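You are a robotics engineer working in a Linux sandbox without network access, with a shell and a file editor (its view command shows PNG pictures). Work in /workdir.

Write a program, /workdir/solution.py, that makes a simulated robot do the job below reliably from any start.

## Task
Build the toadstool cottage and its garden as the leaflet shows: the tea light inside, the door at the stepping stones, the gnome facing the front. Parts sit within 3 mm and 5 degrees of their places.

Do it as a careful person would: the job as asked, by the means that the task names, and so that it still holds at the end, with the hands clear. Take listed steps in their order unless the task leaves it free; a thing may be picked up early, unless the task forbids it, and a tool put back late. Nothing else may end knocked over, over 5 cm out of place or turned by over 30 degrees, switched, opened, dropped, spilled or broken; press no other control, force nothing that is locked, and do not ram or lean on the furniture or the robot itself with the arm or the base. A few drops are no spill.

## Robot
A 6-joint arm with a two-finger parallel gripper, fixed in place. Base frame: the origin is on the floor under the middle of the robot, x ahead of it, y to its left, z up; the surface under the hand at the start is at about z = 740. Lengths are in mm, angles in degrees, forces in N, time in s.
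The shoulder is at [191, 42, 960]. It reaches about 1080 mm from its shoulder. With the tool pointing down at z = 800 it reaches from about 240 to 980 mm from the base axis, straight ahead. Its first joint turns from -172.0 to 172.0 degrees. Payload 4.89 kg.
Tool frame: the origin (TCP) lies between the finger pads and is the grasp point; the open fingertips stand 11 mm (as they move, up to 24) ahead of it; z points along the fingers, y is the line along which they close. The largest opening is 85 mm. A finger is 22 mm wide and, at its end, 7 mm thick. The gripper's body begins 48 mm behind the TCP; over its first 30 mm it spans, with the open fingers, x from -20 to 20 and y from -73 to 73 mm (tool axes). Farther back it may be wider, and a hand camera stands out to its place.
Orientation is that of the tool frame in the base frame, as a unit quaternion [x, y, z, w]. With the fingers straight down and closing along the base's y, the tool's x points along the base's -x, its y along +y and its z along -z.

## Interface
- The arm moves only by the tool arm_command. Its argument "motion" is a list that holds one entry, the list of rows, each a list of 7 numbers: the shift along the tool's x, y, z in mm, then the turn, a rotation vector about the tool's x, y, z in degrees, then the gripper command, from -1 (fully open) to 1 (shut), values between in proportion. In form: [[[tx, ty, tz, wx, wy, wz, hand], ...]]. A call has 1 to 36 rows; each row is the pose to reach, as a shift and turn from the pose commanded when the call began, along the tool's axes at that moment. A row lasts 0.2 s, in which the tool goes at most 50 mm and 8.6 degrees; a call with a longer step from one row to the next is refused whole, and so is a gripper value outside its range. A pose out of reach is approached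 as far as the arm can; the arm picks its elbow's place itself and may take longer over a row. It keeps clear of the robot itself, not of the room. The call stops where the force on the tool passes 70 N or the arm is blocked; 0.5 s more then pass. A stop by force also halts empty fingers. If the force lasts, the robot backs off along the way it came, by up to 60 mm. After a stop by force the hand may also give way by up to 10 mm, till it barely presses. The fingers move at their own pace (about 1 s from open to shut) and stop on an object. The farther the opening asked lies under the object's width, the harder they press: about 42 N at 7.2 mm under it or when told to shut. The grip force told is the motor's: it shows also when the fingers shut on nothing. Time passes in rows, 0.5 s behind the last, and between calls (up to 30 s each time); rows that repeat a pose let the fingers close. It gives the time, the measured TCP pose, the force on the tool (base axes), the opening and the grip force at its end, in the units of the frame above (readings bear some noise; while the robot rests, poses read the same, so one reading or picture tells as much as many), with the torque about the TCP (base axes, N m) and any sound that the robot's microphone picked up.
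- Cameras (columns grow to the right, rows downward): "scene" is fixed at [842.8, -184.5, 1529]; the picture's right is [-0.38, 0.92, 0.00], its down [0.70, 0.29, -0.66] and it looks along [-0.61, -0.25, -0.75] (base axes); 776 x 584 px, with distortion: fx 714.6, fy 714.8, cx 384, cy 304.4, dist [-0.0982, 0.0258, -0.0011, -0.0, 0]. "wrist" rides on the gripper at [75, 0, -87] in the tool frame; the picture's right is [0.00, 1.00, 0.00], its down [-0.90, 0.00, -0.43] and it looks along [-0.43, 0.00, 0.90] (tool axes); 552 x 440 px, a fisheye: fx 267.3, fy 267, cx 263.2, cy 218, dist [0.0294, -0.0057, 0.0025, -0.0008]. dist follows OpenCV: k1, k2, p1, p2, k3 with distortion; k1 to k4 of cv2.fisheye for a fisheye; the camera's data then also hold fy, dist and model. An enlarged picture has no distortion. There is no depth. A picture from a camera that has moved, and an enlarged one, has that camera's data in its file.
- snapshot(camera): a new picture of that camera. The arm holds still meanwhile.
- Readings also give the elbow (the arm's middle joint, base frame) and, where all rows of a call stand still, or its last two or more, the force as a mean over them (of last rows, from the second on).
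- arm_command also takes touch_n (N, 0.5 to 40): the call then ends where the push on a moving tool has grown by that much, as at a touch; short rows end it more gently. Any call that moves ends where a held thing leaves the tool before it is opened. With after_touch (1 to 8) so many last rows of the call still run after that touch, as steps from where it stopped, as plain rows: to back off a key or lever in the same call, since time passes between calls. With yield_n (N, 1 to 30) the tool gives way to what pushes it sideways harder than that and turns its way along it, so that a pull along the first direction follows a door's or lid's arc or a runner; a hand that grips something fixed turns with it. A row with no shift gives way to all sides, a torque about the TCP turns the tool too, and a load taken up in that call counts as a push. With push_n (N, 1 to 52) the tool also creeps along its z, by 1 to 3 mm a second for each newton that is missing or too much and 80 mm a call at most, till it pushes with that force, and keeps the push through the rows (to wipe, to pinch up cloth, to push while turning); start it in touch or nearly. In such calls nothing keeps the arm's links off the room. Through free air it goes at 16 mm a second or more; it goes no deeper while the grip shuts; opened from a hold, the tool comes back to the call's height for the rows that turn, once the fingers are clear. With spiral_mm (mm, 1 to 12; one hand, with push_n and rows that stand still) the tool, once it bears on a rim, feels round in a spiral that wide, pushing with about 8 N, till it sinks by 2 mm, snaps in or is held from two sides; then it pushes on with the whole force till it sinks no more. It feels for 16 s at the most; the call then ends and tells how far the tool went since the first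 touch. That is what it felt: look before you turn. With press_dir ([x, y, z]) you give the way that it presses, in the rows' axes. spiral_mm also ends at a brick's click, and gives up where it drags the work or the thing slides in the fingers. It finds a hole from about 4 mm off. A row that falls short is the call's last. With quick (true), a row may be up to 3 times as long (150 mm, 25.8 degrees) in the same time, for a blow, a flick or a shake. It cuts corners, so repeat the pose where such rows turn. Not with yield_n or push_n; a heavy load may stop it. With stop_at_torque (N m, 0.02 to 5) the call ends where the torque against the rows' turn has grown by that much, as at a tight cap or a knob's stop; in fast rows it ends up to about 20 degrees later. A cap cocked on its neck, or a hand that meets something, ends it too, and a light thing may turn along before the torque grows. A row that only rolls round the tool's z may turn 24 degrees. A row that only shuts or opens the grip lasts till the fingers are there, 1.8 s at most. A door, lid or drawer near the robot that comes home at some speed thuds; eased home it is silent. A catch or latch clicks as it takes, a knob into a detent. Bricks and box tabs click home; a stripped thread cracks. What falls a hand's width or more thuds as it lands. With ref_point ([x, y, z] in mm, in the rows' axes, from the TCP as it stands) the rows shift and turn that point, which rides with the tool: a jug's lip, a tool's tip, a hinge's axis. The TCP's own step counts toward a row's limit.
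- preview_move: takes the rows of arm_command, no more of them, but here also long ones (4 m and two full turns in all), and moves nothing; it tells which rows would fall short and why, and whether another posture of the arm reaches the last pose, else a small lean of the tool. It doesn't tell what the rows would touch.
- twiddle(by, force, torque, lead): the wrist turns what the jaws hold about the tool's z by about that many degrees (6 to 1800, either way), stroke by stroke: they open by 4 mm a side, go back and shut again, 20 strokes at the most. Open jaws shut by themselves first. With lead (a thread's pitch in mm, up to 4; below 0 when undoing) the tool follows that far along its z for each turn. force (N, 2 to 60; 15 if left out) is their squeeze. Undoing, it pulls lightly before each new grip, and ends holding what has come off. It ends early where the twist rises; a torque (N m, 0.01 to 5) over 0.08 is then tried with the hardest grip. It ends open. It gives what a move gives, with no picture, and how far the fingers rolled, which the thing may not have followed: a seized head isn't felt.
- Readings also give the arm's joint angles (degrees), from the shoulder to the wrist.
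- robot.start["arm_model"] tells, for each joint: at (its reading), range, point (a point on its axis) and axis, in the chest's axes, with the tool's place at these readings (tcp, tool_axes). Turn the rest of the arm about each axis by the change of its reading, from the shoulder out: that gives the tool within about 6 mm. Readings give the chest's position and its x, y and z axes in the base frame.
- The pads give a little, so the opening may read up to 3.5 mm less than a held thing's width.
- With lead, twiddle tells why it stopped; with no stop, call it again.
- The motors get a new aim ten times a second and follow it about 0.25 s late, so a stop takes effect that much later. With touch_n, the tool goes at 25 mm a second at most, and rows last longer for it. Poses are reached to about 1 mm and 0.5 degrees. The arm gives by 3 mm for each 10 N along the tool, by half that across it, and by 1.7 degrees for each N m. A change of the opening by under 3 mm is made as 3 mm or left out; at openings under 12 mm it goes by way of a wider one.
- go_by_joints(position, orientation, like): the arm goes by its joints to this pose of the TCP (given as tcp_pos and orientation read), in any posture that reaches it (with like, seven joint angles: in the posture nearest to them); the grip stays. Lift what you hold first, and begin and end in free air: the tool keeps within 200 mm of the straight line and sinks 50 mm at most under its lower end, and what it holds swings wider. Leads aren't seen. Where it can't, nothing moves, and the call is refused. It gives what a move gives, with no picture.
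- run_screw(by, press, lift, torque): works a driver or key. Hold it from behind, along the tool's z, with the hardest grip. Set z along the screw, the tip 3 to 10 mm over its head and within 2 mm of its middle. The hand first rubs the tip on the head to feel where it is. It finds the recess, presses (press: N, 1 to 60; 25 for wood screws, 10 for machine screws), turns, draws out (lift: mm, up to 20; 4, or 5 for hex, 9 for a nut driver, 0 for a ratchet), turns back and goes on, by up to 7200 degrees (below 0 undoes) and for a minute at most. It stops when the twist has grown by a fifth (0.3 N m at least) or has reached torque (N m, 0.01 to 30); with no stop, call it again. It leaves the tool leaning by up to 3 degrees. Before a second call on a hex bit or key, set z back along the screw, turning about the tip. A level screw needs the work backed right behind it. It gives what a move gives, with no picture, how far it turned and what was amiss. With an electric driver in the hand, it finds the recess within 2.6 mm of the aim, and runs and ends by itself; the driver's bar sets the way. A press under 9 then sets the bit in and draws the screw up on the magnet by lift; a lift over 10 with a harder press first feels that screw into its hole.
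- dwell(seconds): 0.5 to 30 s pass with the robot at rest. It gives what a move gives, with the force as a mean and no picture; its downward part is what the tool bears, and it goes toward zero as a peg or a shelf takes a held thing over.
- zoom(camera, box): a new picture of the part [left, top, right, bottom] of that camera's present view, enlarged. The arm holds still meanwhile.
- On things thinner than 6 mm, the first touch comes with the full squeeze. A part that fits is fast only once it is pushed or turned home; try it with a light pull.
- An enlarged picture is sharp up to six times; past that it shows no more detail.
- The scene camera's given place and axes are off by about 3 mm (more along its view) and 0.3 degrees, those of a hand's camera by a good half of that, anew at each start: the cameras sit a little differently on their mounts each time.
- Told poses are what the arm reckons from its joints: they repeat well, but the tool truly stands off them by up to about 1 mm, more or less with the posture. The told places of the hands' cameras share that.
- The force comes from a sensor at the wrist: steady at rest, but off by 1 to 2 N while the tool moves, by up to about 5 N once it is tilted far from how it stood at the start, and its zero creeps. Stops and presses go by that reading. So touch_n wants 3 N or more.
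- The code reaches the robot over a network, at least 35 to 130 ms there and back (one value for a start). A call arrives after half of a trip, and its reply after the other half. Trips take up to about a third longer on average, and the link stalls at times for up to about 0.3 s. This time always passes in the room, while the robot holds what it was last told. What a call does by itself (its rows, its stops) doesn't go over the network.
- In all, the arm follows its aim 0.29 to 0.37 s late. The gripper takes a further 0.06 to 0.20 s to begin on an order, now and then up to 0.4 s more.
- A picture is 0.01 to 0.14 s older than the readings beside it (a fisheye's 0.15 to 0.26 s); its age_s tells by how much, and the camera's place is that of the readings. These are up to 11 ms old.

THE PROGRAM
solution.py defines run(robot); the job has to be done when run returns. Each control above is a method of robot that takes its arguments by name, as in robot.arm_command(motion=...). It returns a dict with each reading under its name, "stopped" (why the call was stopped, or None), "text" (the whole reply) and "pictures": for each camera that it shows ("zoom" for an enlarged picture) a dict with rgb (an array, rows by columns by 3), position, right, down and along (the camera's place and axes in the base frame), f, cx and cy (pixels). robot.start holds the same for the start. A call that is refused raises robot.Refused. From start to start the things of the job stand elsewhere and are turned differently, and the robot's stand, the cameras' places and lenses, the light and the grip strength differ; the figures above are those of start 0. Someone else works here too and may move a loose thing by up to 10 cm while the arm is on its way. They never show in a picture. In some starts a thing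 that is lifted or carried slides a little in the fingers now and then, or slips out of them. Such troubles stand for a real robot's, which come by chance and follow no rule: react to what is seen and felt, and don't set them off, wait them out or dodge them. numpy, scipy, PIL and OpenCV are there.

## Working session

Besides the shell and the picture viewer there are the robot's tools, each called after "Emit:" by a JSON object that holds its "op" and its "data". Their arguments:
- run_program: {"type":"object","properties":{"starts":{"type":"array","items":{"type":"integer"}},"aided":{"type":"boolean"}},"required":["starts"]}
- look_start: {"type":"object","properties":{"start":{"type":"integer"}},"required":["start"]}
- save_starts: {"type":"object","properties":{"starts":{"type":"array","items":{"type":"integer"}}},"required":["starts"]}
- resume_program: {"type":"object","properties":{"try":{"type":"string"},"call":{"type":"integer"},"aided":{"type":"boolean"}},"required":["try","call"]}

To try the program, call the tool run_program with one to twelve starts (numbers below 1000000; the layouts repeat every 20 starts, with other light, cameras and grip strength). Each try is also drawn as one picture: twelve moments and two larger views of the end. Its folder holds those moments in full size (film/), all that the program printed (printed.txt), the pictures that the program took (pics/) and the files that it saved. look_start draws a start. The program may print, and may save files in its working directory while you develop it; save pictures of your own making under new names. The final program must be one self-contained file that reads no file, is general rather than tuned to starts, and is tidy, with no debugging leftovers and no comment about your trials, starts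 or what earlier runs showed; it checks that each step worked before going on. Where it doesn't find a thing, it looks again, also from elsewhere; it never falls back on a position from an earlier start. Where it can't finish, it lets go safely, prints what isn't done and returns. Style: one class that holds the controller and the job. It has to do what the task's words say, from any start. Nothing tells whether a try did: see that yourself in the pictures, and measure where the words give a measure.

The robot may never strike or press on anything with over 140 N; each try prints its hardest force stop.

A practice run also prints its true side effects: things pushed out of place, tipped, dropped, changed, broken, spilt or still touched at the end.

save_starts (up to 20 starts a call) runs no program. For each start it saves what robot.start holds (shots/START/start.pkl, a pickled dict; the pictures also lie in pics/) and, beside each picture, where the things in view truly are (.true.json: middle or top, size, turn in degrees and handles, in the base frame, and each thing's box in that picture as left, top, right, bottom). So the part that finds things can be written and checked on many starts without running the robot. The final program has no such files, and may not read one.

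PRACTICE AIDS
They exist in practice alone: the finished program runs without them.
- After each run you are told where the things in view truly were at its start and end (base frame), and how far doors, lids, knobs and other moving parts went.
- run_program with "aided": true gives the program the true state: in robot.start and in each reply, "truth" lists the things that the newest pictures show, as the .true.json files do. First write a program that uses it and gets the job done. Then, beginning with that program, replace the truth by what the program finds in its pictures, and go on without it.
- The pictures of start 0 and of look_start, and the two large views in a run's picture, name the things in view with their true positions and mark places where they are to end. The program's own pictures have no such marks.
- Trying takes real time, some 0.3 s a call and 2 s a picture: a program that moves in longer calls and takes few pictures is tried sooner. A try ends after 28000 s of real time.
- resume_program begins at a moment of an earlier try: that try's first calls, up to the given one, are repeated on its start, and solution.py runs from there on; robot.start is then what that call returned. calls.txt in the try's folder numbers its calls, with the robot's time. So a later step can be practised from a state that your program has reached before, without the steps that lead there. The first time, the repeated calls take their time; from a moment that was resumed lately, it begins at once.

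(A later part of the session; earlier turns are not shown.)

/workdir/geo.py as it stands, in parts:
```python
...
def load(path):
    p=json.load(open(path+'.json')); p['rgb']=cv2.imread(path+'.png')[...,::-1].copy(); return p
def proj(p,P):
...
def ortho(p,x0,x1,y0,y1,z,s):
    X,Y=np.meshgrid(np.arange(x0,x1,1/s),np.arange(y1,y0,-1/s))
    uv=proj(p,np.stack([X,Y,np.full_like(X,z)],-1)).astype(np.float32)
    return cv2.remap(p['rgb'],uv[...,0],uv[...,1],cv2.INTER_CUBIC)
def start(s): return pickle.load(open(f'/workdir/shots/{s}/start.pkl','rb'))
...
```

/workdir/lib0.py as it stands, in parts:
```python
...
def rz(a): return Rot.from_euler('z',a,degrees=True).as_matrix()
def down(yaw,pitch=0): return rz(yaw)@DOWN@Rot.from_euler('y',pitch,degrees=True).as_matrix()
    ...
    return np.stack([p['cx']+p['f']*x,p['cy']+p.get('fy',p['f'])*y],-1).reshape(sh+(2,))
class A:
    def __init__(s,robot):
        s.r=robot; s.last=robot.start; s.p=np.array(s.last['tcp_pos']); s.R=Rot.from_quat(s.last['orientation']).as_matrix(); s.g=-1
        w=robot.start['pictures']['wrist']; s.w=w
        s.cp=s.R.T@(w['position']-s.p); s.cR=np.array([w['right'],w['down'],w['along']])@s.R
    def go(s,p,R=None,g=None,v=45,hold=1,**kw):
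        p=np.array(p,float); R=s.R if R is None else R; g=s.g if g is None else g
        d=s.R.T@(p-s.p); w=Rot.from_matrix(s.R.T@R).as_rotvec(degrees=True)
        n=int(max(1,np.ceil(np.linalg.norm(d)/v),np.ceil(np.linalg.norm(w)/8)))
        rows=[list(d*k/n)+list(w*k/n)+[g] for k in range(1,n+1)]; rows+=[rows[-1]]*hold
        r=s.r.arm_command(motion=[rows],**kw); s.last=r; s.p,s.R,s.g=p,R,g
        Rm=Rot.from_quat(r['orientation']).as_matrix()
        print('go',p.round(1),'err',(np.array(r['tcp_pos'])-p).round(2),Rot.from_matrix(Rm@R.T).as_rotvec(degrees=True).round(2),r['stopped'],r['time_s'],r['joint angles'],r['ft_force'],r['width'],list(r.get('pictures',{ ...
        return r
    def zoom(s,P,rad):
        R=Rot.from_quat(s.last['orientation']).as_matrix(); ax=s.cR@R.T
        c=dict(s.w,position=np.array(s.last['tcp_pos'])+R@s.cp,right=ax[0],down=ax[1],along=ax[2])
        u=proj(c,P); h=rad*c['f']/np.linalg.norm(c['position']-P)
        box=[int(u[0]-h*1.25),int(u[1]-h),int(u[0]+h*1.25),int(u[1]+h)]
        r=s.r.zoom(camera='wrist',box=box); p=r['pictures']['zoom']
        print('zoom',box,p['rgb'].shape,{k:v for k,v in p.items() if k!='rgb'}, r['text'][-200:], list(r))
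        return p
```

Emit:
{"op": "run_program", "data": {"starts": [0]}}

```text
start 0: the program crashed; ended at 2 s after 3 calls; force stops 0; side effects: none; picture: runs/004_start0/film.png
truly, at the start (base frame, mm): grooved corner post middle [539.0, -424.0, 794.0], turned -180.0 degrees; grooved corner post middle [489.0, -424.0, 794.0], turned -180.0 degrees; grooved corner post middle [439.0, -424.0, 794.0], turned -180.0 degrees; grooved corner post middle [389.0, -425.0, 794.0], turned -180.0 degrees; battery tea light middle [331.0, -431.0, 764.0], turned 171.0 degrees; cream window wall middle [495.0, -550.0, 782.0], turned -180.0 degrees; cream window wall middle [495.0, -588.0, 782.0], turned -180.0 degrees; cream window wall middle [495.0, -626.0, 782.0], turned -180.0 degrees; brown door wall middle [495.0, -512.0, 782.0], turned -180.0 degrees; square ceiling frame middle [44.0, -391.0, 761.0], turned -180.0 degrees; red toadstool roof middle [52.0, -566.0, 784.0], turned -180.0 degrees; grey smoke puff middle [500.0, -391.0, 767.0], turned -116.0 degrees; fir trunk middle [539.0, -346.0, 791.0], turned -180.0 degrees; large fir tier middle [239.0, -413.0, 758.0], turned -180.0 degrees; middle fir tier middle [157.0, -413.0, 757.0], turned -180.0 degrees; top fir tier middle [157.0, -324.0, 761.0], turned 8.0 degrees
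truly, at the end (base frame, mm): grooved corner post middle [539.0, -424.0, 794.0], turned -180.0 degrees; grooved corner post middle [489.0, -424.0, 794.0], turned -180.0 degrees; grooved corner post middle [439.0, -424.0, 794.0], turned -180.0 degrees; grooved corner post middle [389.0, -425.0, 794.0], turned -180.0 degrees; battery tea light middle [331.0, -431.0, 764.0], turned 171.0 degrees; cream window wall middle [495.0, -550.0, 782.0], turned -180.0 degrees; cream window wall middle [495.0, -588.0, 782.0], turned -180.0 degrees; cream window wall middle [495.0, -626.0, 782.0], turned -180.0 degrees; brown door wall middle [495.0, -512.0, 782.0], turned -180.0 degrees; square ceiling frame middle [44.0, -391.0, 761.0], turned -180.0 degrees; red toadstool roof middle [52.0, -566.0, 784.0], turned -180.0 degrees; grey smoke puff middle [500.0, -391.0, 767.0], turned -116.0 degrees; fir trunk middle [539.0, -346.0, 791.0], turned -180.0 degrees; large fir tier middle [239.0, -413.0, 758.0], turned -180.0 degrees; middle fir tier middle [157.0, -413.0, 757.0], turned -180.0 degrees; top fir tier middle [157.0, -324.0, 761.0], turned 8.0 degrees
go [ 330. -555.  950.] err [ 0.1  0.2 -0.1] [0.11 0.   0.  ] None 2.0 [-76.6, 20.3, 0.0, 94.8, 115.1, 90.0, -76.6] [0.7, 0.2, -0.3] 85.2 []
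time_s: 2.0
tcp_pos: [330.1, -554.8, 949.9]
orientation: [0.0, 1.0, 0.001, 0.0]
ft_force: [0.7, 0.2, -0.3]
wrist_torque: [-0.02, 0.1, -0.01]
width: 85.2
gripper_force: 0.0
joint angles: [-76.6, 20.3, 0.0, 94.8, 115.1, 90.0, -76.6]
elbow: [100.8, -142.0, 1358.3]
joints allow a turn about the tool's z of: [250.0, -90.0]
chest position: [-0.1, -0.0, 960.0]
chest axes: [[1.0, -0.0001, 0.0], [0.0001, 1.0, 0.0], [0.0, 0.0, 1.0]]
taken
Traceback (most recent call last):
  File "solution.py", line 44, in run
    a.zoom([280,-555,765],130)
    ~~~~~~^^^^^^^^^^^^^^^^^^^^
  File "solution.py", line 37, in zoom
    r=s.r.zoom(camera='wrist',box=box); p=r['pictures']['zoom']
Refused: -5 is not a number from 0 to 440
```

```bash
cd /workdir; python3 - <<'E'
import re
for f in ('lib0.py','solution.py'):
    s=open(f).read()
    s=s.replace("int(u[1]+h)]\n","int(u[1]+h)]; box=[int(v) for v in np.clip(box,0,[552,440,552,440])]\n")
    s=s.replace("print('zoom',box,p['rgb'].shape,{k:v for k,v in p.items() if k!='rgb'}, r['text'][-200:], list(r))","print('zoom',box,p['f'],p['cx'],p['cy'])")
    s=s.replace("print('go',","log('go',").replace("print('zoom'","log('zoom'").replace("class A:","def log(*a): print(*a,file=open('log.txt','a'))\nclass A:")
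    open(f,'w').write(s)
E
```

```text
(no output)
```

Emit:
{"op": "run_program", "data": {"starts": [0]}}

```text
start 0: the program ran to its end; ended at 36 s after 35 calls; force stops 0; side effects: none; picture: runs/005_start0/film.png
truly, at the start (base frame, mm): grooved corner post middle [539.0, -424.0, 794.0], turned -180.0 degrees; grooved corner post middle [489.0, -424.0, 794.0], turned -180.0 degrees; grooved corner post middle [439.0, -424.0, 794.0], turned -180.0 degrees; grooved corner post middle [389.0, -425.0, 794.0], turned -180.0 degrees; battery tea light middle [331.0, -431.0, 764.0], turned 171.0 degrees; cream window wall middle [495.0, -550.0, 782.0], turned -180.0 degrees; cream window wall middle [495.0, -588.0, 782.0], turned -180.0 degrees; cream window wall middle [495.0, -626.0, 782.0], turned -180.0 degrees; brown door wall middle [495.0, -512.0, 782.0], turned -180.0 degrees; square ceiling frame middle [44.0, -391.0, 761.0], turned -180.0 degrees; red toadstool roof middle [52.0, -566.0, 784.0], turned -180.0 degrees; grey smoke puff middle [500.0, -391.0, 767.0], turned -116.0 degrees; fir trunk middle [539.0, -346.0, 791.0], turned -180.0 degrees; large fir tier middle [239.0, -413.0, 758.0], turned -180.0 degrees; middle fir tier middle [157.0, -413.0, 757.0], turned -180.0 degrees; top fir tier middle [157.0, -324.0, 761.0], turned 8.0 degrees
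truly, at the end (base frame, mm): grooved corner post middle [539.0, -424.0, 794.0], turned -180.0 degrees; grooved corner post middle [489.0, -424.0, 794.0], turned -180.0 degrees; grooved corner post middle [439.0, -424.0, 794.0], turned -180.0 degrees; grooved corner post middle [389.0, -425.0, 794.0], turned -180.0 degrees; battery tea light middle [331.0, -431.0, 764.0], turned 171.0 degrees; cream window wall middle [495.0, -550.0, 782.0], turned -180.0 degrees; cream window wall middle [495.0, -588.0, 782.0], turned -180.0 degrees; cream window wall middle [495.0, -626.0, 782.0], turned -180.0 degrees; brown door wall middle [495.0, -512.0, 782.0], turned -180.0 degrees; square ceiling frame middle [44.0, -391.0, 761.0], turned -180.0 degrees; red toadstool roof middle [52.0, -566.0, 784.0], turned -180.0 degrees; grey smoke puff middle [500.0, -391.0, 767.0], turned -116.0 degrees; fir trunk middle [539.0, -346.0, 791.0], turned -180.0 degrees; large fir tier middle [239.0, -413.0, 758.0], turned -180.0 degrees; middle fir tier middle [157.0, -413.0, 757.0], turned -180.0 degrees; top fir tier middle [157.0, -324.0, 761.0], turned 8.0 degrees
time_s: 2.0
tcp_pos: [330.0, -554.8, 949.7]
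orientation: [0.0, 1.0, 0.001, 0.0]
ft_force: [0.8, 0.7, -0.1]
wrist_torque: [-0.08, 0.12, 0.0]
width: 85.2
gripper_force: 0.0
joint angles: [-76.6, 20.4, 0.0, 94.8, 115.1, 90.0, -76.6]
elbow: [100.8, -142.0, 1358.3]
joints allow a turn about the tool's z of: [250.0, -90.0]
chest position: [-0.1, 0.1, 960.0]
chest axes: [[1.0, -0.0001, 0.0], [0.0001, 1.0, 0.0], [0.0, 0.0, 1.0]]
taken
```

```bash
cd /workdir; ls runs/005_start0 runs/005_start0/pics | tr '\n' ' '; cat runs/005_start0/log.txt; cat runs/005_start0/pics/00[13]*.json; python3 -c "
import cv2,numpy as np,glob
L=[cv2.imread(f) for f in sorted(glob.glob('runs/005_start0/pics/*zoom.png'))]
print(len(L),L[0].shape)
cv2.imwrite('pics/a.png',np.vstack([np.hstack(L[1:4]),np.hstack(L[7:10]),np.hstack(L[10:13]),np.hstack(L[13:16])]))
"
```

```text
runs/005_start0: calls.txt film film.png log.txt pics printed.txt solution.py  runs/005_start0/pics: 000_scene.json 000_scene.png 000_wrist.json 000_wrist.png 002_wrist.json 002_wrist.png 003_zoom.json 003_zoom.png 005_zoom.json 005_zoom.png 008_zoom.json 008_zoom.png 010_zoom.json 010_zoom.png 013_zoom.json 013_zoom.png 015_zoom.json 015_zoom.png 018_zoom.json 018_zoom.png 022_zoom.json 022_zoom.png 024_zoom.json 024_zoom.png 026_zoom.json 026_zoom.png 028_zoom.json 028_zoom.png 031_zoom.json 031_zoom.png 035_zoom.json 035_zoom.png 037_zoom.json 037_zoom.png 039_zoom.json 039_zoom.png 041_zoom.json 041_zoom.png go [ 330. -555.  950.] err [ 0.   0.2 -0.3] [0.11 0.   0.  ] None 2.0 [-76.6, 20.4, 0.0, 94.8, 115.1, 90.0, -76.6] [0.8, 0.7, -0.1] 85.2 []
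zoom [101, 0, 420, 250] 309.0 282.2 444.7
go [ 390. -560.  875.] err [ 0.8  0.4 -0.2] [0. 0. 0.] None 3.7 [-71.3, 29.2, 0.0, 93.8, 123.1, 90.0, -71.3] [-0.2, -0.1, 0.6] 85.2 []
zoom [142, 49, 378, 238] 507.6 284.5 454.2
go [ 260. -550.  875.] err [ 0.1  0.3 -0.4] [ 0.   -0.11  0.  ] None 5.3 [-83.3, 21.8, 0.0, 105.6, 127.4, 89.9, -83.3] [0.4, -0.2, -0.1] 85.2 []
zoom [142, 50, 378, 238] 508.5 284.5 452.9
go [ 350. -600.  875.] err [ 0.5 -0.2 -0.1] [0.24 0.08 0.08] None 8.8 [-75.8, 31.2, 0.0, 90.5, 121.6, 90.0, 14.1] [-0.6, -0.1, 0.0] 85.2 []
zoom [143, 51, 378, 239] 512.1 283.1 451.4
go [ 220. -590.  875.] err [-0.1 -0.3 -0.1] [0.16 0.   0.08] None 10.4 [-87.5, 24.9, 0.0, 100.8, 125.5, 90.0, 2.4] [0.3, -1.0, -0.1] 85.2 []
zoom [143, 51, 378, 239] 512.1 283.1 451.4
go [ 310. -560.  875.] err [ 0.4  0.  -0.2] [0.11 0.34 0.11] None 13.8 [-78.4, 25.1, 0.0, 100.4, 125.4, 90.3, 101.5] [-0.7, -0.4, -0.6] 85.2 []
zoom [143, 50, 379, 238] 508.5 281.9 452.6
go [ 180. -550.  875.] err [ 0.2  0.3 -0.1] [0.   0.   0.23] None 15.5 [-91.4, 19.2, 0.0, 109.3, 128.6, 90.0, 88.4] [1.1, -0.6, 0.1] 85.2 []
zoom [144, 51, 379, 239] 512.1 280.4 451.1
go [ 330. -450.  930.] err [0.3 0.1 0.3] [-0.08  0.24 -0.  ] None 18.9 [-73.7, 10.0, 0.0, 111.7, 121.8, 90.2, 16.3] [-0.1, -1.1, -0.7] 85.2 []
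go [ 539. -394.  880.] err [ 0.9  0.3 -0.3] [-0.16  0.32 -0.16] None 20.9 [-51.7, 25.5, 0.0, 98.9, 124.3, 90.3, 38.3] [-0.4, -0.4, -0.2] 85.2 []
zoom [196, 209, 323, 311] 1097.6 292.5 92.0
go [ 500. -361.  880.] err [ 0.  -0.1 -0.1] [-0.08  0.24 -0.16] None 22.3 [-52.9, 19.6, 0.0, 107.9, 127.5, 90.2, 37.2] [0.3, -0.8, -0.2] 85.2 []
zoom [217, 191, 306, 263] 1629.5 286.6 219.4
go [ 440. -355.  880.] err [ 0.4 -0.2 -0.4] [-0.08 -0.08 -0.  ] None 23.8 [-58.0, 13.8, 0.0, 116.0, 130.0, 90.0, 32.1] [1.1, -0.4, 0.6] 85.2 []
zoom [207, 187, 313, 272] 1357.6 292.9 214.9
go [ 380. -316.  880.] err [ 0.6 -0.2  0. ] [-0.08 -0.08 -0.  ] None 25.2 [-61.9, 5.1, 0.0, 126.8, 132.0, 90.0, 28.1] [0.7, -0.6, -0.4] 85.2 []
zoom [201, 179, 319, 273] 1215.7 291.1 237.8
go [ 539. -316.  880.] err [ 0.2  0.5 -0.7] [-0.08  0.08 -0.  ] None 27.0 [-46.8, 20.1, 0.0, 107.2, 127.3, 90.1, 43.2] [-0.3, -0.8, -0.2] 85.2 []
zoom [170, 171, 351, 315] 753.0 284.5 196.9
go [ 330. -450.  930.] err [ 0.2 -0.1  0. ] [-0.11 -0.23 -0.11] None 30.5 [-73.9, 10.0, 0.0, 111.8, 122.0, 89.8, -73.8] [0.9, 0.1, -0.9] 85.2 []
go [ 209. -413.  870.] err [0.4 0.5 0.2] [-0.11 -0.23 -0.23] None 32.2 [-88.0, 4.6, 0.0, 129.2, 134.0, 89.8, -87.8] [0.6, -0.6, -0.1] 85.2 []
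zoom [208, 185, 313, 269] 1373.6 290.5 227.6
go [ 127. -324.  870.] err [ 0.4 -0.3 -0.6] [-0.23 -0.23 -0.23] None 33.9 [-102.3, -11.9, 0.0, 144.3, 132.6, 89.7, -102.2] [0.9, -0.7, -0.2] 85.2 []
zoom [216, 193, 307, 265] 1591.6 286.0 208.6
go [  14. -391.  870.] err [78.5 47.2 -0.5] [ 0.   -0.34 -0.23] None 34.9 [-107.7, -9.2, 0.0, 142.3, 133.0, 89.7, -107.5] [1.3, -0.5, -0.1] 85.2 []
zoom [80, 42, 312, 227] 467.4 451.8 484.0
go [  22. -566.  870.] err [ 71.2 218.2  -0.3] [-0.11 -0.23 -0.23] None 36.0 [-107.3, -8.5, 0.0, 141.8, 133.3, 89.8, -107.1] [0.5, 0.6, -0.5] 85.2 []
zoom [0, 92, 111, 244] 562.3 909.0 453.6
{"position": [255.5, -553.4, 1036.3], "right": [-0.0012, 1.0, 0.001], "down": [0.9026, 0.0006, 0.4306], "along": [0.4306, 0.0014, -0.9026], "f": 309.0, "cx": 282.2, "cy": 444.7, "age_s": 0.171}16 (552, 552, 3)
```

View /workdir/pics/a.png

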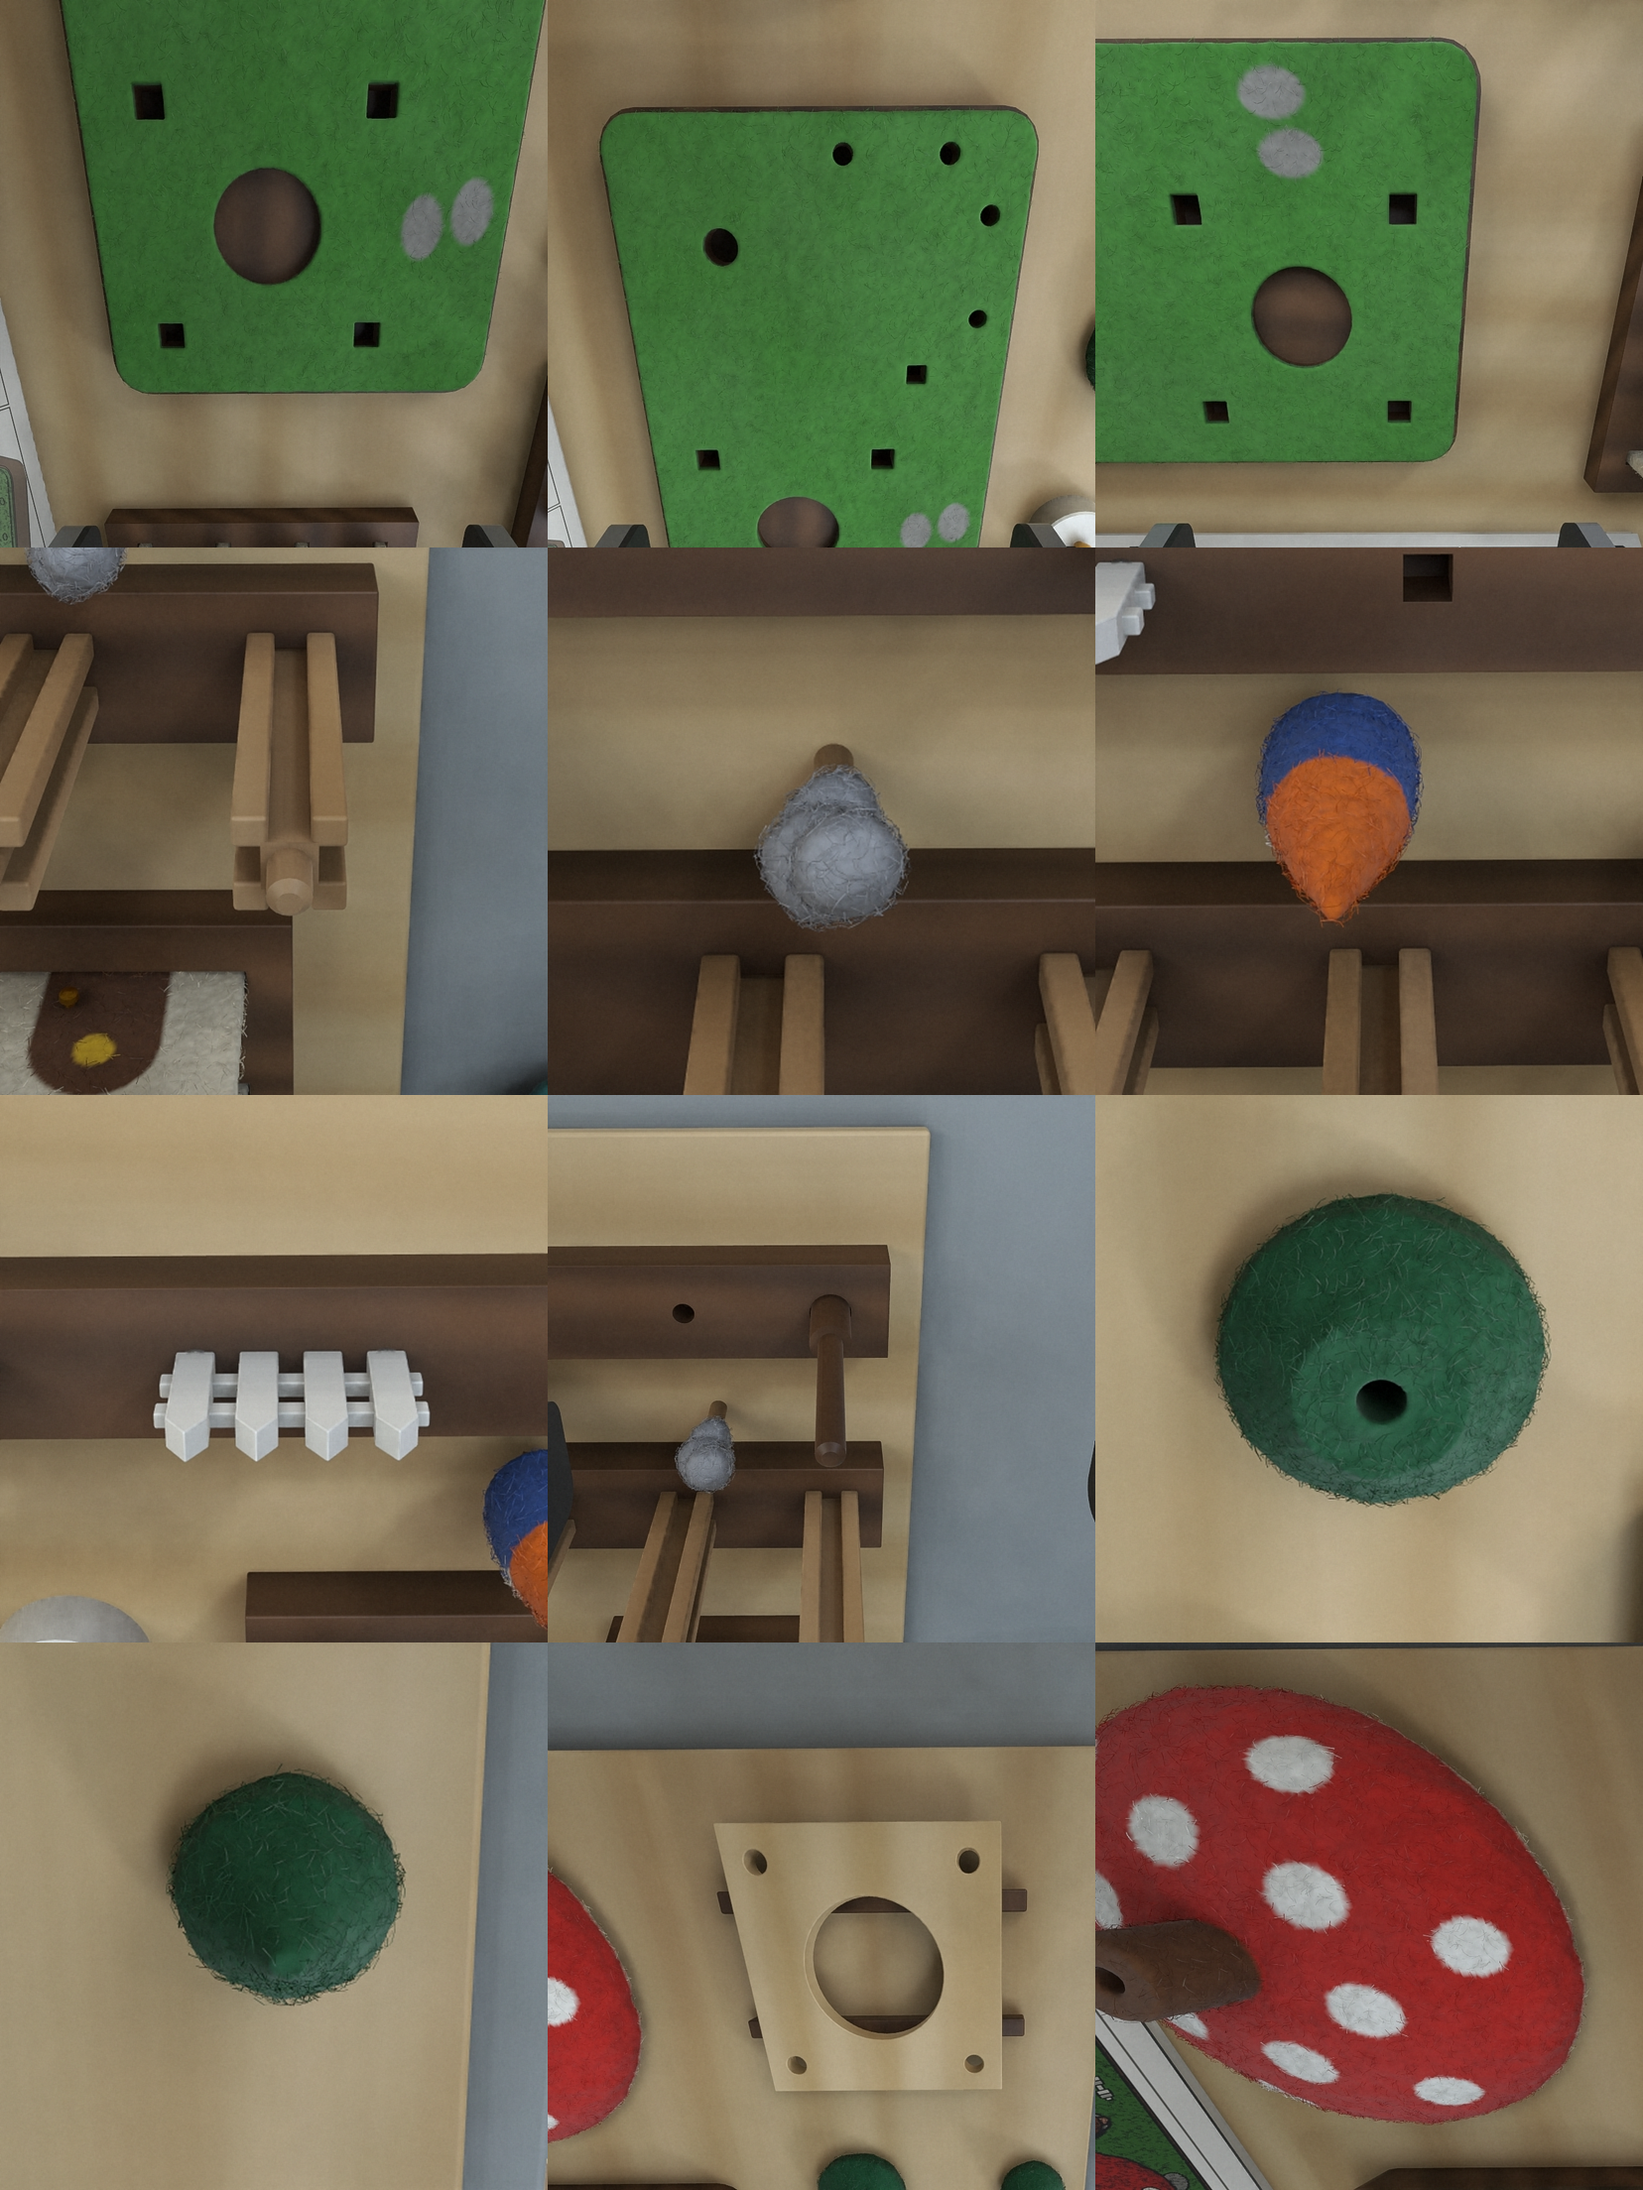

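```bash
cd /workdir; cat > t1.py <<'E'
from geo import *
import glob
from scipy.optimize import least_squares
from scipy.spatial.transform import Rotation as Rot
np.set_printoptions(precision=2,suppress=True,linewidth=150)
F=sorted(glob.glob('runs/005_start0/pics/*zoom.png'))[:7]
P=[load(f[:-4]) for f in F]
s=5;x0,x1,y0,y1=140,440,-660,-460
Z=763
obs=[];ims=[]
for i,p in enumerate(P):
    o=ortho(p,x0,x1,y0,y1,Z,s).astype(float); ims.append(o)
    g=cv2.GaussianBlur(o[...,1]-(o[...,0]+o[...,2])/2,(0,0),1)
    m=(g>0.5*np.median(g[g>25])).astype(np.uint8)
    cs,h=cv2.findContours(m,cv2.RETR_CCOMP,cv2.CHAIN_APPROX_NONE)
    for c,hh in zip(cs,h[0]):
        A=cv2.contourArea(c)/s/s
        if hh[3]>=0 and A>20:
            M=cv2.moments(c); xy=np.array([x0+M['m10']/M['m00']/s,y1-M['m01']/M['m00']/s])
            r=cv2.minAreaRect(c)
            obs.append((i,xy,proj(p,[*xy,Z]),A,np.array(r[1])/s-1/s))
pts=[];idx=[]
for o in obs:
    for k,q in enumerate(pts):
        if np.linalg.norm(q-o[1])<6: idx.append(k);break
    else: pts.append(o[1]); idx.append(len(pts)-1)
def res(v):
    t=v[:3];w=Rot.from_rotvec(v[3:6],degrees=True).as_matrix();z=v[6];X=v[7:].reshape(-1,2);r=[]
    for o,k in zip(obs,idx):
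        p=P[o[0]];R=np.array([p['right'],p['down'],p['along']])
        q=dict(p,position=np.array(p['position'])+t@R); R2=w@R; q['right'],q['down'],q['along']=R2
        r.extend((proj(q,[*X[k],z])-o[2])*np.linalg.norm(q['position']-[*X[k],z])/p['f'])
    return np.r_[r,t/2*0.1,v[3:6]/0.2*0.1]
v=np.r_[np.zeros(6),Z,np.ravel(pts)]
r=least_squares(res,v); print(r.x[:7],np.sqrt(np.mean(r.fun**2)))
print(np.sqrt(np.diag(np.linalg.inv(r.jac.T@r.jac)))[:9]*.1)
X=r.x[7:].reshape(-1,2)
for k in range(len(X)): print(X[k],[ (o[0],o[4].round(1).tolist()) for o,j in zip(obs,idx) if j==k and o[0]>0][:4])
rr=r.fun[:-6].reshape(-1,2)
for i in range(7): print(i,rr[[o[0]==i for o in obs]].mean(0),rr[[o[0]==i for o in obs]].std(0))
E
python3 t1.py
```

```text
[ -0.37  -1.88   2.85   0.35  -0.15  -0.19 761.65] 0.1310295677216286
[0.09 0.83 1.73 0.02 0.02 0.02 1.91 0.04 0.04]
[ 285.03 -601.04] [(1, [10.0, 10.0]), (2, [9.6, 9.6]), (3, [9.8, 9.4]), (4, [9.8, 9.4])]
[ 361.05 -600.82] [(1, [10.0, 9.8]), (3, [10.0, 9.6]), (5, [9.8, 9.8])]
[ 198.97 -587.45] [(2, [12.5, 12.8]), (4, [12.5, 12.2]), (6, [12.4, 12.4])]
[ 322.88 -562.97] [(1, [38.7, 38.5]), (3, [38.7, 38.3]), (5, [38.6, 38.3])]
[ 169.82 -543.66] [(2, [6.7, 6.9]), (4, [6.7, 6.4]), (6, [6.6, 6.3])]
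[ 284.73 -525.19] [(1, [9.8, 9.8]), (2, [9.4, 9.8]), (3, [9.6, 10.0]), (4, [9.6, 9.8])]
[ 360.65 -524.85] [(1, [9.8, 10.0]), (3, [10.0, 10.0]), (5, [9.8, 10.0])]
[ 246.65 -513.26] [(2, [7.6, 8.0]), (4, [8.0, 8.0]), (5, [7.2, 8.0]), (6, [8.0, 7.8])]
[ 169.66 -507.67] [(2, [6.7, 6.7]), (4, [6.6, 6.8]), (6, [6.4, 6.6])]
[ 322.57 -507.94] [(1, [21.4, 14.6]), (3, [21.8, 14.7]), (5, [21.4, 14.8])]
[ 188.57 -491.61] [(2, [6.6, 6.6]), (4, [6.7, 6.7]), (6, [6.6, 6.6])]
[ 224.53 -491.44] [(2, [6.7, 6.6]), (4, [6.9, 6.7]), (6, [6.4, 6.6])]
[ 317.65 -490.92] [(1, [21.2, 14.6]), (2, [21.2, 14.4]), (3, [21.4, 14.6]), (5, [21.0, 14.9])]
0 [0.05 0.03] [0.07 0.11]
1 [0.06 0.04] [0.05 0.06]
2 [-0.22 -0.02] [0.03 0.19]
3 [0.02 0.04] [0.13 0.13]
4 [ 0.01 -0.19] [0.03 0.04]
5 [0.08 0.08] [0.07 0.16]
6 [0.   0.05] [0.05 0.08]
```

```bash
cd /workdir
cat lib0.py > solution.py; cat >> solution.py <<'E'
def gr(w): return 1-2*w/85.
def run(robot):
    a=A(robot); sc=robot.start['pictures']['scene']
    def sync():
        a.p=np.array(a.last['tcp_pos'])
    def szoom(P,rad):
        u=proj(sc,P); h=rad*sc['f']/np.linalg.norm(sc['position']-P)
        box=[int(v) for v in np.clip([u[0]-h*1.33,u[1]-h,u[0]+h*1.33,u[1]+h],0,[776,584,776,584])]
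        robot.zoom(camera='scene',box=box)
    for P,w in (([240,-555,795],0),([100,-480,780],0),([240,-555,795],20),([240,-555,795],40),([240,-555,795],60),([240,-555,795],85)):
        a.go(np.array(P)+[0,0,50],down(0),gr(w),hold=5); a.go(P,hold=2)
        r=a.go(np.array(P)-[0,0,25],v=1,touch_n=3,hold=0); sync(); log('TOUCH',w,r['width'],r['tcp_pos'],r['ft_force'],r['stopped'])
        a.go(np.array(P)+[0,0,50])
    a.go([200,-480,900])
    for yaw in (0,-45,-90,-135,-180,-225,45):
      for P in ([44,-353,782],[44,-429,782],[6,-391,782],[82,-391,782],[44,-391,870]):
        R=down(yaw); d=a.R.T@(np.array(P)-a.p); 
        rows=[[0,0,0,0,0,-yaw*k/2,-1] for k in (1,2)]+[list(d)+[0,0,-yaw,-1]]
        r=robot.preview_move(motion=[rows]); log(yaw,P,r['text'])
    a.go([450,-400,1050],down(-90))
    al=sc['along'];P=sc['position']+al*450
    z=sc['down']
    R=np.array([np.cross(sc['right'],z),sc['right'],z]).T
    R=Rot.from_matrix(R).as_matrix()
    a.go(P,R,gr(85),hold=5); szoom(P-z*70,110)
    a.go(P,R,gr(25),hold=5); szoom(P-z*40,70)
    a.go(P,R@rz(90),gr(25),hold=5); szoom(P-z*70,110); szoom(P-z*40,70)
E
```

```text
(no output)
```

Emit:
{"op": "run_program", "data": {"starts": [0]}}

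```text
start 0: the program ran to its end; ended at 70 s after 68 calls; force stops 0; side effects: none; picture: runs/006_start0/film.png
truly, at the start (base frame, mm): grooved corner post middle [539.0, -424.0, 794.0], turned -180.0 degrees; grooved corner post middle [489.0, -424.0, 794.0], turned -180.0 degrees; grooved corner post middle [439.0, -424.0, 794.0], turned -180.0 degrees; grooved corner post middle [389.0, -425.0, 794.0], turned -180.0 degrees; battery tea light middle [331.0, -431.0, 764.0], turned 171.0 degrees; cream window wall middle [495.0, -550.0, 782.0], turned -180.0 degrees; cream window wall middle [495.0, -588.0, 782.0], turned -180.0 degrees; cream window wall middle [495.0, -626.0, 782.0], turned -180.0 degrees; brown door wall middle [495.0, -512.0, 782.0], turned -180.0 degrees; square ceiling frame middle [44.0, -391.0, 761.0], turned -180.0 degrees; red toadstool roof middle [52.0, -566.0, 784.0], turned -180.0 degrees; grey smoke puff middle [500.0, -391.0, 767.0], turned -116.0 degrees; fir trunk middle [539.0, -346.0, 791.0], turned -180.0 degrees; large fir tier middle [239.0, -413.0, 758.0], turned -180.0 degrees; middle fir tier middle [157.0, -413.0, 757.0], turned -180.0 degrees; top fir tier middle [157.0, -324.0, 761.0], turned 8.0 degrees
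truly, at the end (base frame, mm): grooved corner post middle [539.0, -424.0, 794.0], turned -180.0 degrees; grooved corner post middle [489.0, -424.0, 794.0], turned -180.0 degrees; grooved corner post middle [439.0, -424.0, 794.0], turned -180.0 degrees; grooved corner post middle [389.0, -425.0, 794.0], turned -180.0 degrees; battery tea light middle [331.0, -431.0, 764.0], turned 171.0 degrees; cream window wall middle [495.0, -550.0, 782.0], turned -180.0 degrees; cream window wall middle [495.0, -588.0, 782.0], turned -180.0 degrees; cream window wall middle [495.0, -626.0, 782.0], turned -180.0 degrees; brown door wall middle [495.0, -512.0, 782.0], turned -180.0 degrees; square ceiling frame middle [44.0, -391.0, 761.0], turned -180.0 degrees; red toadstool roof middle [52.0, -566.0, 784.0], turned -180.0 degrees; grey smoke puff middle [500.0, -391.0, 767.0], turned -116.0 degrees; fir trunk middle [539.0, -346.0, 791.0], turned -180.0 degrees; large fir tier middle [239.0, -413.0, 758.0], turned -180.0 degrees; middle fir tier middle [157.0, -413.0, 757.0], turned -180.0 degrees; top fir tier middle [157.0, -324.0, 761.0], turned 8.0 degrees
```

```bash
cd /workdir; grep TOUCH runs/006_start0/log.txt; grep -v -e '^go' -e TOUCH runs/006_start0/log.txt | cut -c1-330 | awk 'NR<=7 || !/every row/ ' | head -50; tail -4 runs/006_start0/log.txt; python3 -c "
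import cv2,numpy as np,glob
from geo import *
L=[load(f[:-4]) for f in sorted(glob.glob('runs/006_start0/pics/*zoom.png'))]
out=[]
for i,p in enumerate(L):
    c=np.array(p['position'])+450*np.array(p['along'])
    rad=110 if i in (0,2) else 70; s=330/rad
    X,Y=np.meshgrid(np.arange(-rad,rad,1/s)[:660],(np.arange(-rad,rad,1/s)-(70 if i in (0,2) else 40))[:660])
    uv=proj(p,c+X[...,None]*np.array(p['right'])+Y[...,None]*np.array(p['down'])).astype(np.float32)
    im=cv2.remap(p['rgb'],uv[...,0],uv[...,1],cv2.INTER_CUBIC); im=(255*(im/255.)**.6).astype(np.uint8)[...,::-1].copy()
    for v in range(-180,120,20):
        x=int((v+rad)*s); cv2.line(im,(x,0),(x,660),(0,255,255),1); cv2.putText(im,str(v),(x+2,12),0,.4,(0,0,255))
        y=int((v+rad+(70 if i in (0,2) else 40))*s); cv2.line(im,(0,y),(660,y),(0,255,255),1); cv2.putText(im,str(v),(2,y-2),0,.4,(0,0,255))
    out.append(im)
cv2.imwrite('pics/a.png',np.vstack([np.hstack(out[:2]),np.hstack(out[2:])]))
"
```

```text
TOUCH 0 0.0 [240.3, -555.1, 789.9] [0.3, -0.3, 0.9] stopped in row 8: the force on the tool changed by as much as was asked; the commanded pose now lies on the row's line, as far along as the tool got
TOUCH 0 0.0 [99.4, -479.7, 770.8] [0.3, -0.2, 0.6] stopped in row 12: the force on the tool changed by as much as was asked; the commanded pose now lies on the row's line, as far along as the tool got
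TOUCH 20 20.0 [240.7, -555.3, 790.0] [0.5, -0.6, 0.3] stopped in row 8: the force on the tool changed by as much as was asked; the commanded pose now lies on the row's line, as far along as the tool got
TOUCH 40 40.0 [239.8, -555.1, 788.4] [0.2, -0.2, 0.4] stopped in row 10: the force on the tool changed by as much as was asked; the commanded pose now lies on the row's line, as far along as the tool got
TOUCH 60 60.0 [239.7, -555.0, 785.1] [0.4, -0.5, 0.7] stopped in row 14: the force on the tool changed by as much as was asked; the commanded pose now lies on the row's line, as far along as the tool got
TOUCH 85 85.2 [240.5, -555.1, 776.9] [0.1, -1.0, 1.0] stopped in row 22: the force on the tool changed by as much as was asked; the commanded pose now lies on the row's line, as far along as the tool got
0 [44, -353, 782] would fall short: row 3 (row 3: the arm would meet the robot's body; short by 61.0 mm and 0.0 degrees; no clear posture reaches the last pose from here; it does with the tool turned by [0.0, 15.0, 0.0] degrees about the base axes)
0 [44, -429, 782] every row is in reach
0 [6, -391, 782] would fall short: row 3 (row 3: the arm would meet the robot's body; short by 63.0 mm and 0.0 degrees; no clear posture reaches the last pose from here; it does with the tool turned by [11.0, 11.0, 0.0] degrees about the base axes)
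0 [82, -391, 782] every row is in reach
0 [44, -391, 870] would fall short: row 3 (row 3: the arm would meet the robot's body; short by 34.0 mm and 0.0 degrees; no clear posture reaches the last pose from here; it does with the tool turned by [0.0, 15.0, 0.0] degrees about the base axes)
-45 [44, -353, 782] would fall short: row 3 (row 3: the arm would meet the robot's body; short by 61.0 mm and 0.0 degrees; no clear posture reaches the last pose from here; it does with the tool turned by [0.0, 15.0, 0.0] degrees about the base axes)
-45 [44, -429, 782] every row is in reach
-45 [6, -391, 782] would fall short: row 3 (row 3: the arm would meet the robot's body; short by 63.0 mm and 0.0 degrees; no clear posture reaches the last pose from here; it does with the tool turned by [11.0, 11.0, 0.0] degrees about the base axes)
-45 [44, -391, 870] would fall short: row 3 (row 3: the arm would meet the robot's body; short by 34.0 mm and 0.0 degrees; no clear posture reaches the last pose from here; it does with the tool turned by [0.0, 15.0, 0.0] degrees about the base axes)
-90 [44, -353, 782] would fall short: row 3 (row 3: the arm would meet the robot's body; short by 61.0 mm and 0.0 degrees; no clear posture reaches the last pose from here; it does with the tool turned by [0.0, 15.0, 0.0] degrees about the base axes)
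-90 [6, -391, 782] would fall short: row 3 (row 3: the arm would meet the robot's body; short by 63.0 mm and 0.0 degrees; no clear posture reaches the last pose from here; it does with the tool turned by [11.0, 11.0, 0.0] degrees about the base axes)
-90 [44, -391, 870] would fall short: row 3 (row 3: the arm would meet the robot's body; short by 34.0 mm and 0.0 degrees; no clear posture reaches the last pose from here; it does with the tool turned by [0.0, 15.0, 0.0] degrees about the base axes)
-135 [44, -353, 782] would fall short: row 3 (row 3: the arm would meet the robot's body; short by 61.0 mm and 0.0 degrees; no clear posture reaches the last pose from here; it does with the tool turned by [11.0, 11.0, 0.0] degrees about the base axes)
-135 [6, -391, 782] would fall short: row 3 (row 3: the arm would meet the robot's body; short by 63.0 mm and 0.0 degrees; no clear posture reaches the last pose from here; it does with the tool turned by [11.0, 11.0, 0.0] degrees about the base axes)
-135 [44, -391, 870] would fall short: row 3 (row 3: the arm would meet the robot's body; short by 34.0 mm and 0.0 degrees; no clear posture reaches the last pose from here; it does with the tool turned by [11.0, 11.0, 0.0] degrees about the base axes)
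-180 [44, -353, 782] would fall short: row 3 (row 3: the arm would meet the robot's body; short by 61.0 mm and 0.0 degrees; no clear posture reaches the last pose from here; it does with the tool turned by [0.0, 15.0, 0.0] degrees about the base axes)
-180 [6, -391, 782] would fall short: row 3 (row 3: the arm would meet the robot's body; short by 63.0 mm and 0.0 degrees; no clear posture reaches the last pose from here; it does with the tool turned by [11.0, 11.0, 0.0] degrees about the base axes)
-180 [44, -391, 870] would fall short: row 3 (row 3: the arm would meet the robot's body; short by 34.0 mm and 0.0 degrees; no clear posture reaches the last pose from here; it does with the tool turned by [15.0, 0.0, 0.0] degrees about the base axes)
-225 [44, -353, 782] would fall short: row 3 (row 3: the arm would meet the robot's body; short by 61.0 mm and 0.0 degrees; no clear posture reaches the last pose from here; it does with the tool turned by [0.0, 15.0, 0.0] degrees about the base axes)
-225 [6, -391, 782] would fall short: row 3 (row 3: the arm would meet the robot's body; short by 63.0 mm and 0.0 degrees; no clear posture reaches the last pose from here; it does with the tool turned by [11.0, 11.0, 0.0] degrees about the base axes)
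-225 [44, -391, 870] would fall short: row 3 (row 3: the arm would meet the robot's body; short by 34.0 mm and 0.0 degrees; no clear posture reaches the last pose from here; it does with the tool turned by [0.0, 15.0, 0.0] degrees about the base axes)
45 [44, -353, 782] would fall short: row 3 (row 3: the arm would meet the robot's body; short by 61.0 mm and 0.0 degrees; no clear posture reaches the last pose from here; it does with the tool turned by [0.0, 15.0, 0.0] degrees about the base axes)
45 [6, -391, 782] would fall short: row 3 (row 3: the arm would meet the robot's body; short by 63.0 mm and 0.0 degrees; no clear posture reaches the last pose from here; it does with the tool turned by [11.0, 11.0, 0.0] degrees about the base axes)
45 [44, -391, 870] would fall short: row 3 (row 3: the arm would meet the robot's body; short by 34.0 mm and 0.0 degrees; no clear posture reaches the last pose from here; it does with the tool turned by [0.0, 15.0, 0.0] degrees about the base axes)
go [ 450. -400. 1050.] err [0.1 0.2 0. ] [-0.16  0.16  0.16] None 58.3 [-59.5, 8.2, 0.0, 94.9, 103.1, 90.2, 30.4] [-0.5, -1.1, -0.5] 84.8 []
go [ 568.5 -297.4 1190.6] err [-0.38  0.56  0.  ] [-0.13 -0.01 -0.02] None 63.0 [-62.6, -1.1, 0.0, 97.6, 102.4, 41.6, -82.4] [2.6, 1.5, -1.7] 84.8 []
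go [ 568.5 -297.4 1190.6] err [-0.38  0.56  0.  ] [-0.13 -0.01 -0.02] None 65.9 [-62.6, -1.1, 0.0, 97.6, 102.4, 41.6, -82.4] [2.7, 1.5, -1.7] 25.2 []
go [ 568.5 -297.4 1190.6] err [-0.38  0.56  0.3 ] [0.01 0.22 0.05] None 70.1 [-62.6, -1.0, 0.0, 97.3, 101.8, 41.7, 7.4] [2.8, 1.1, -2.0] 25.2 []
```

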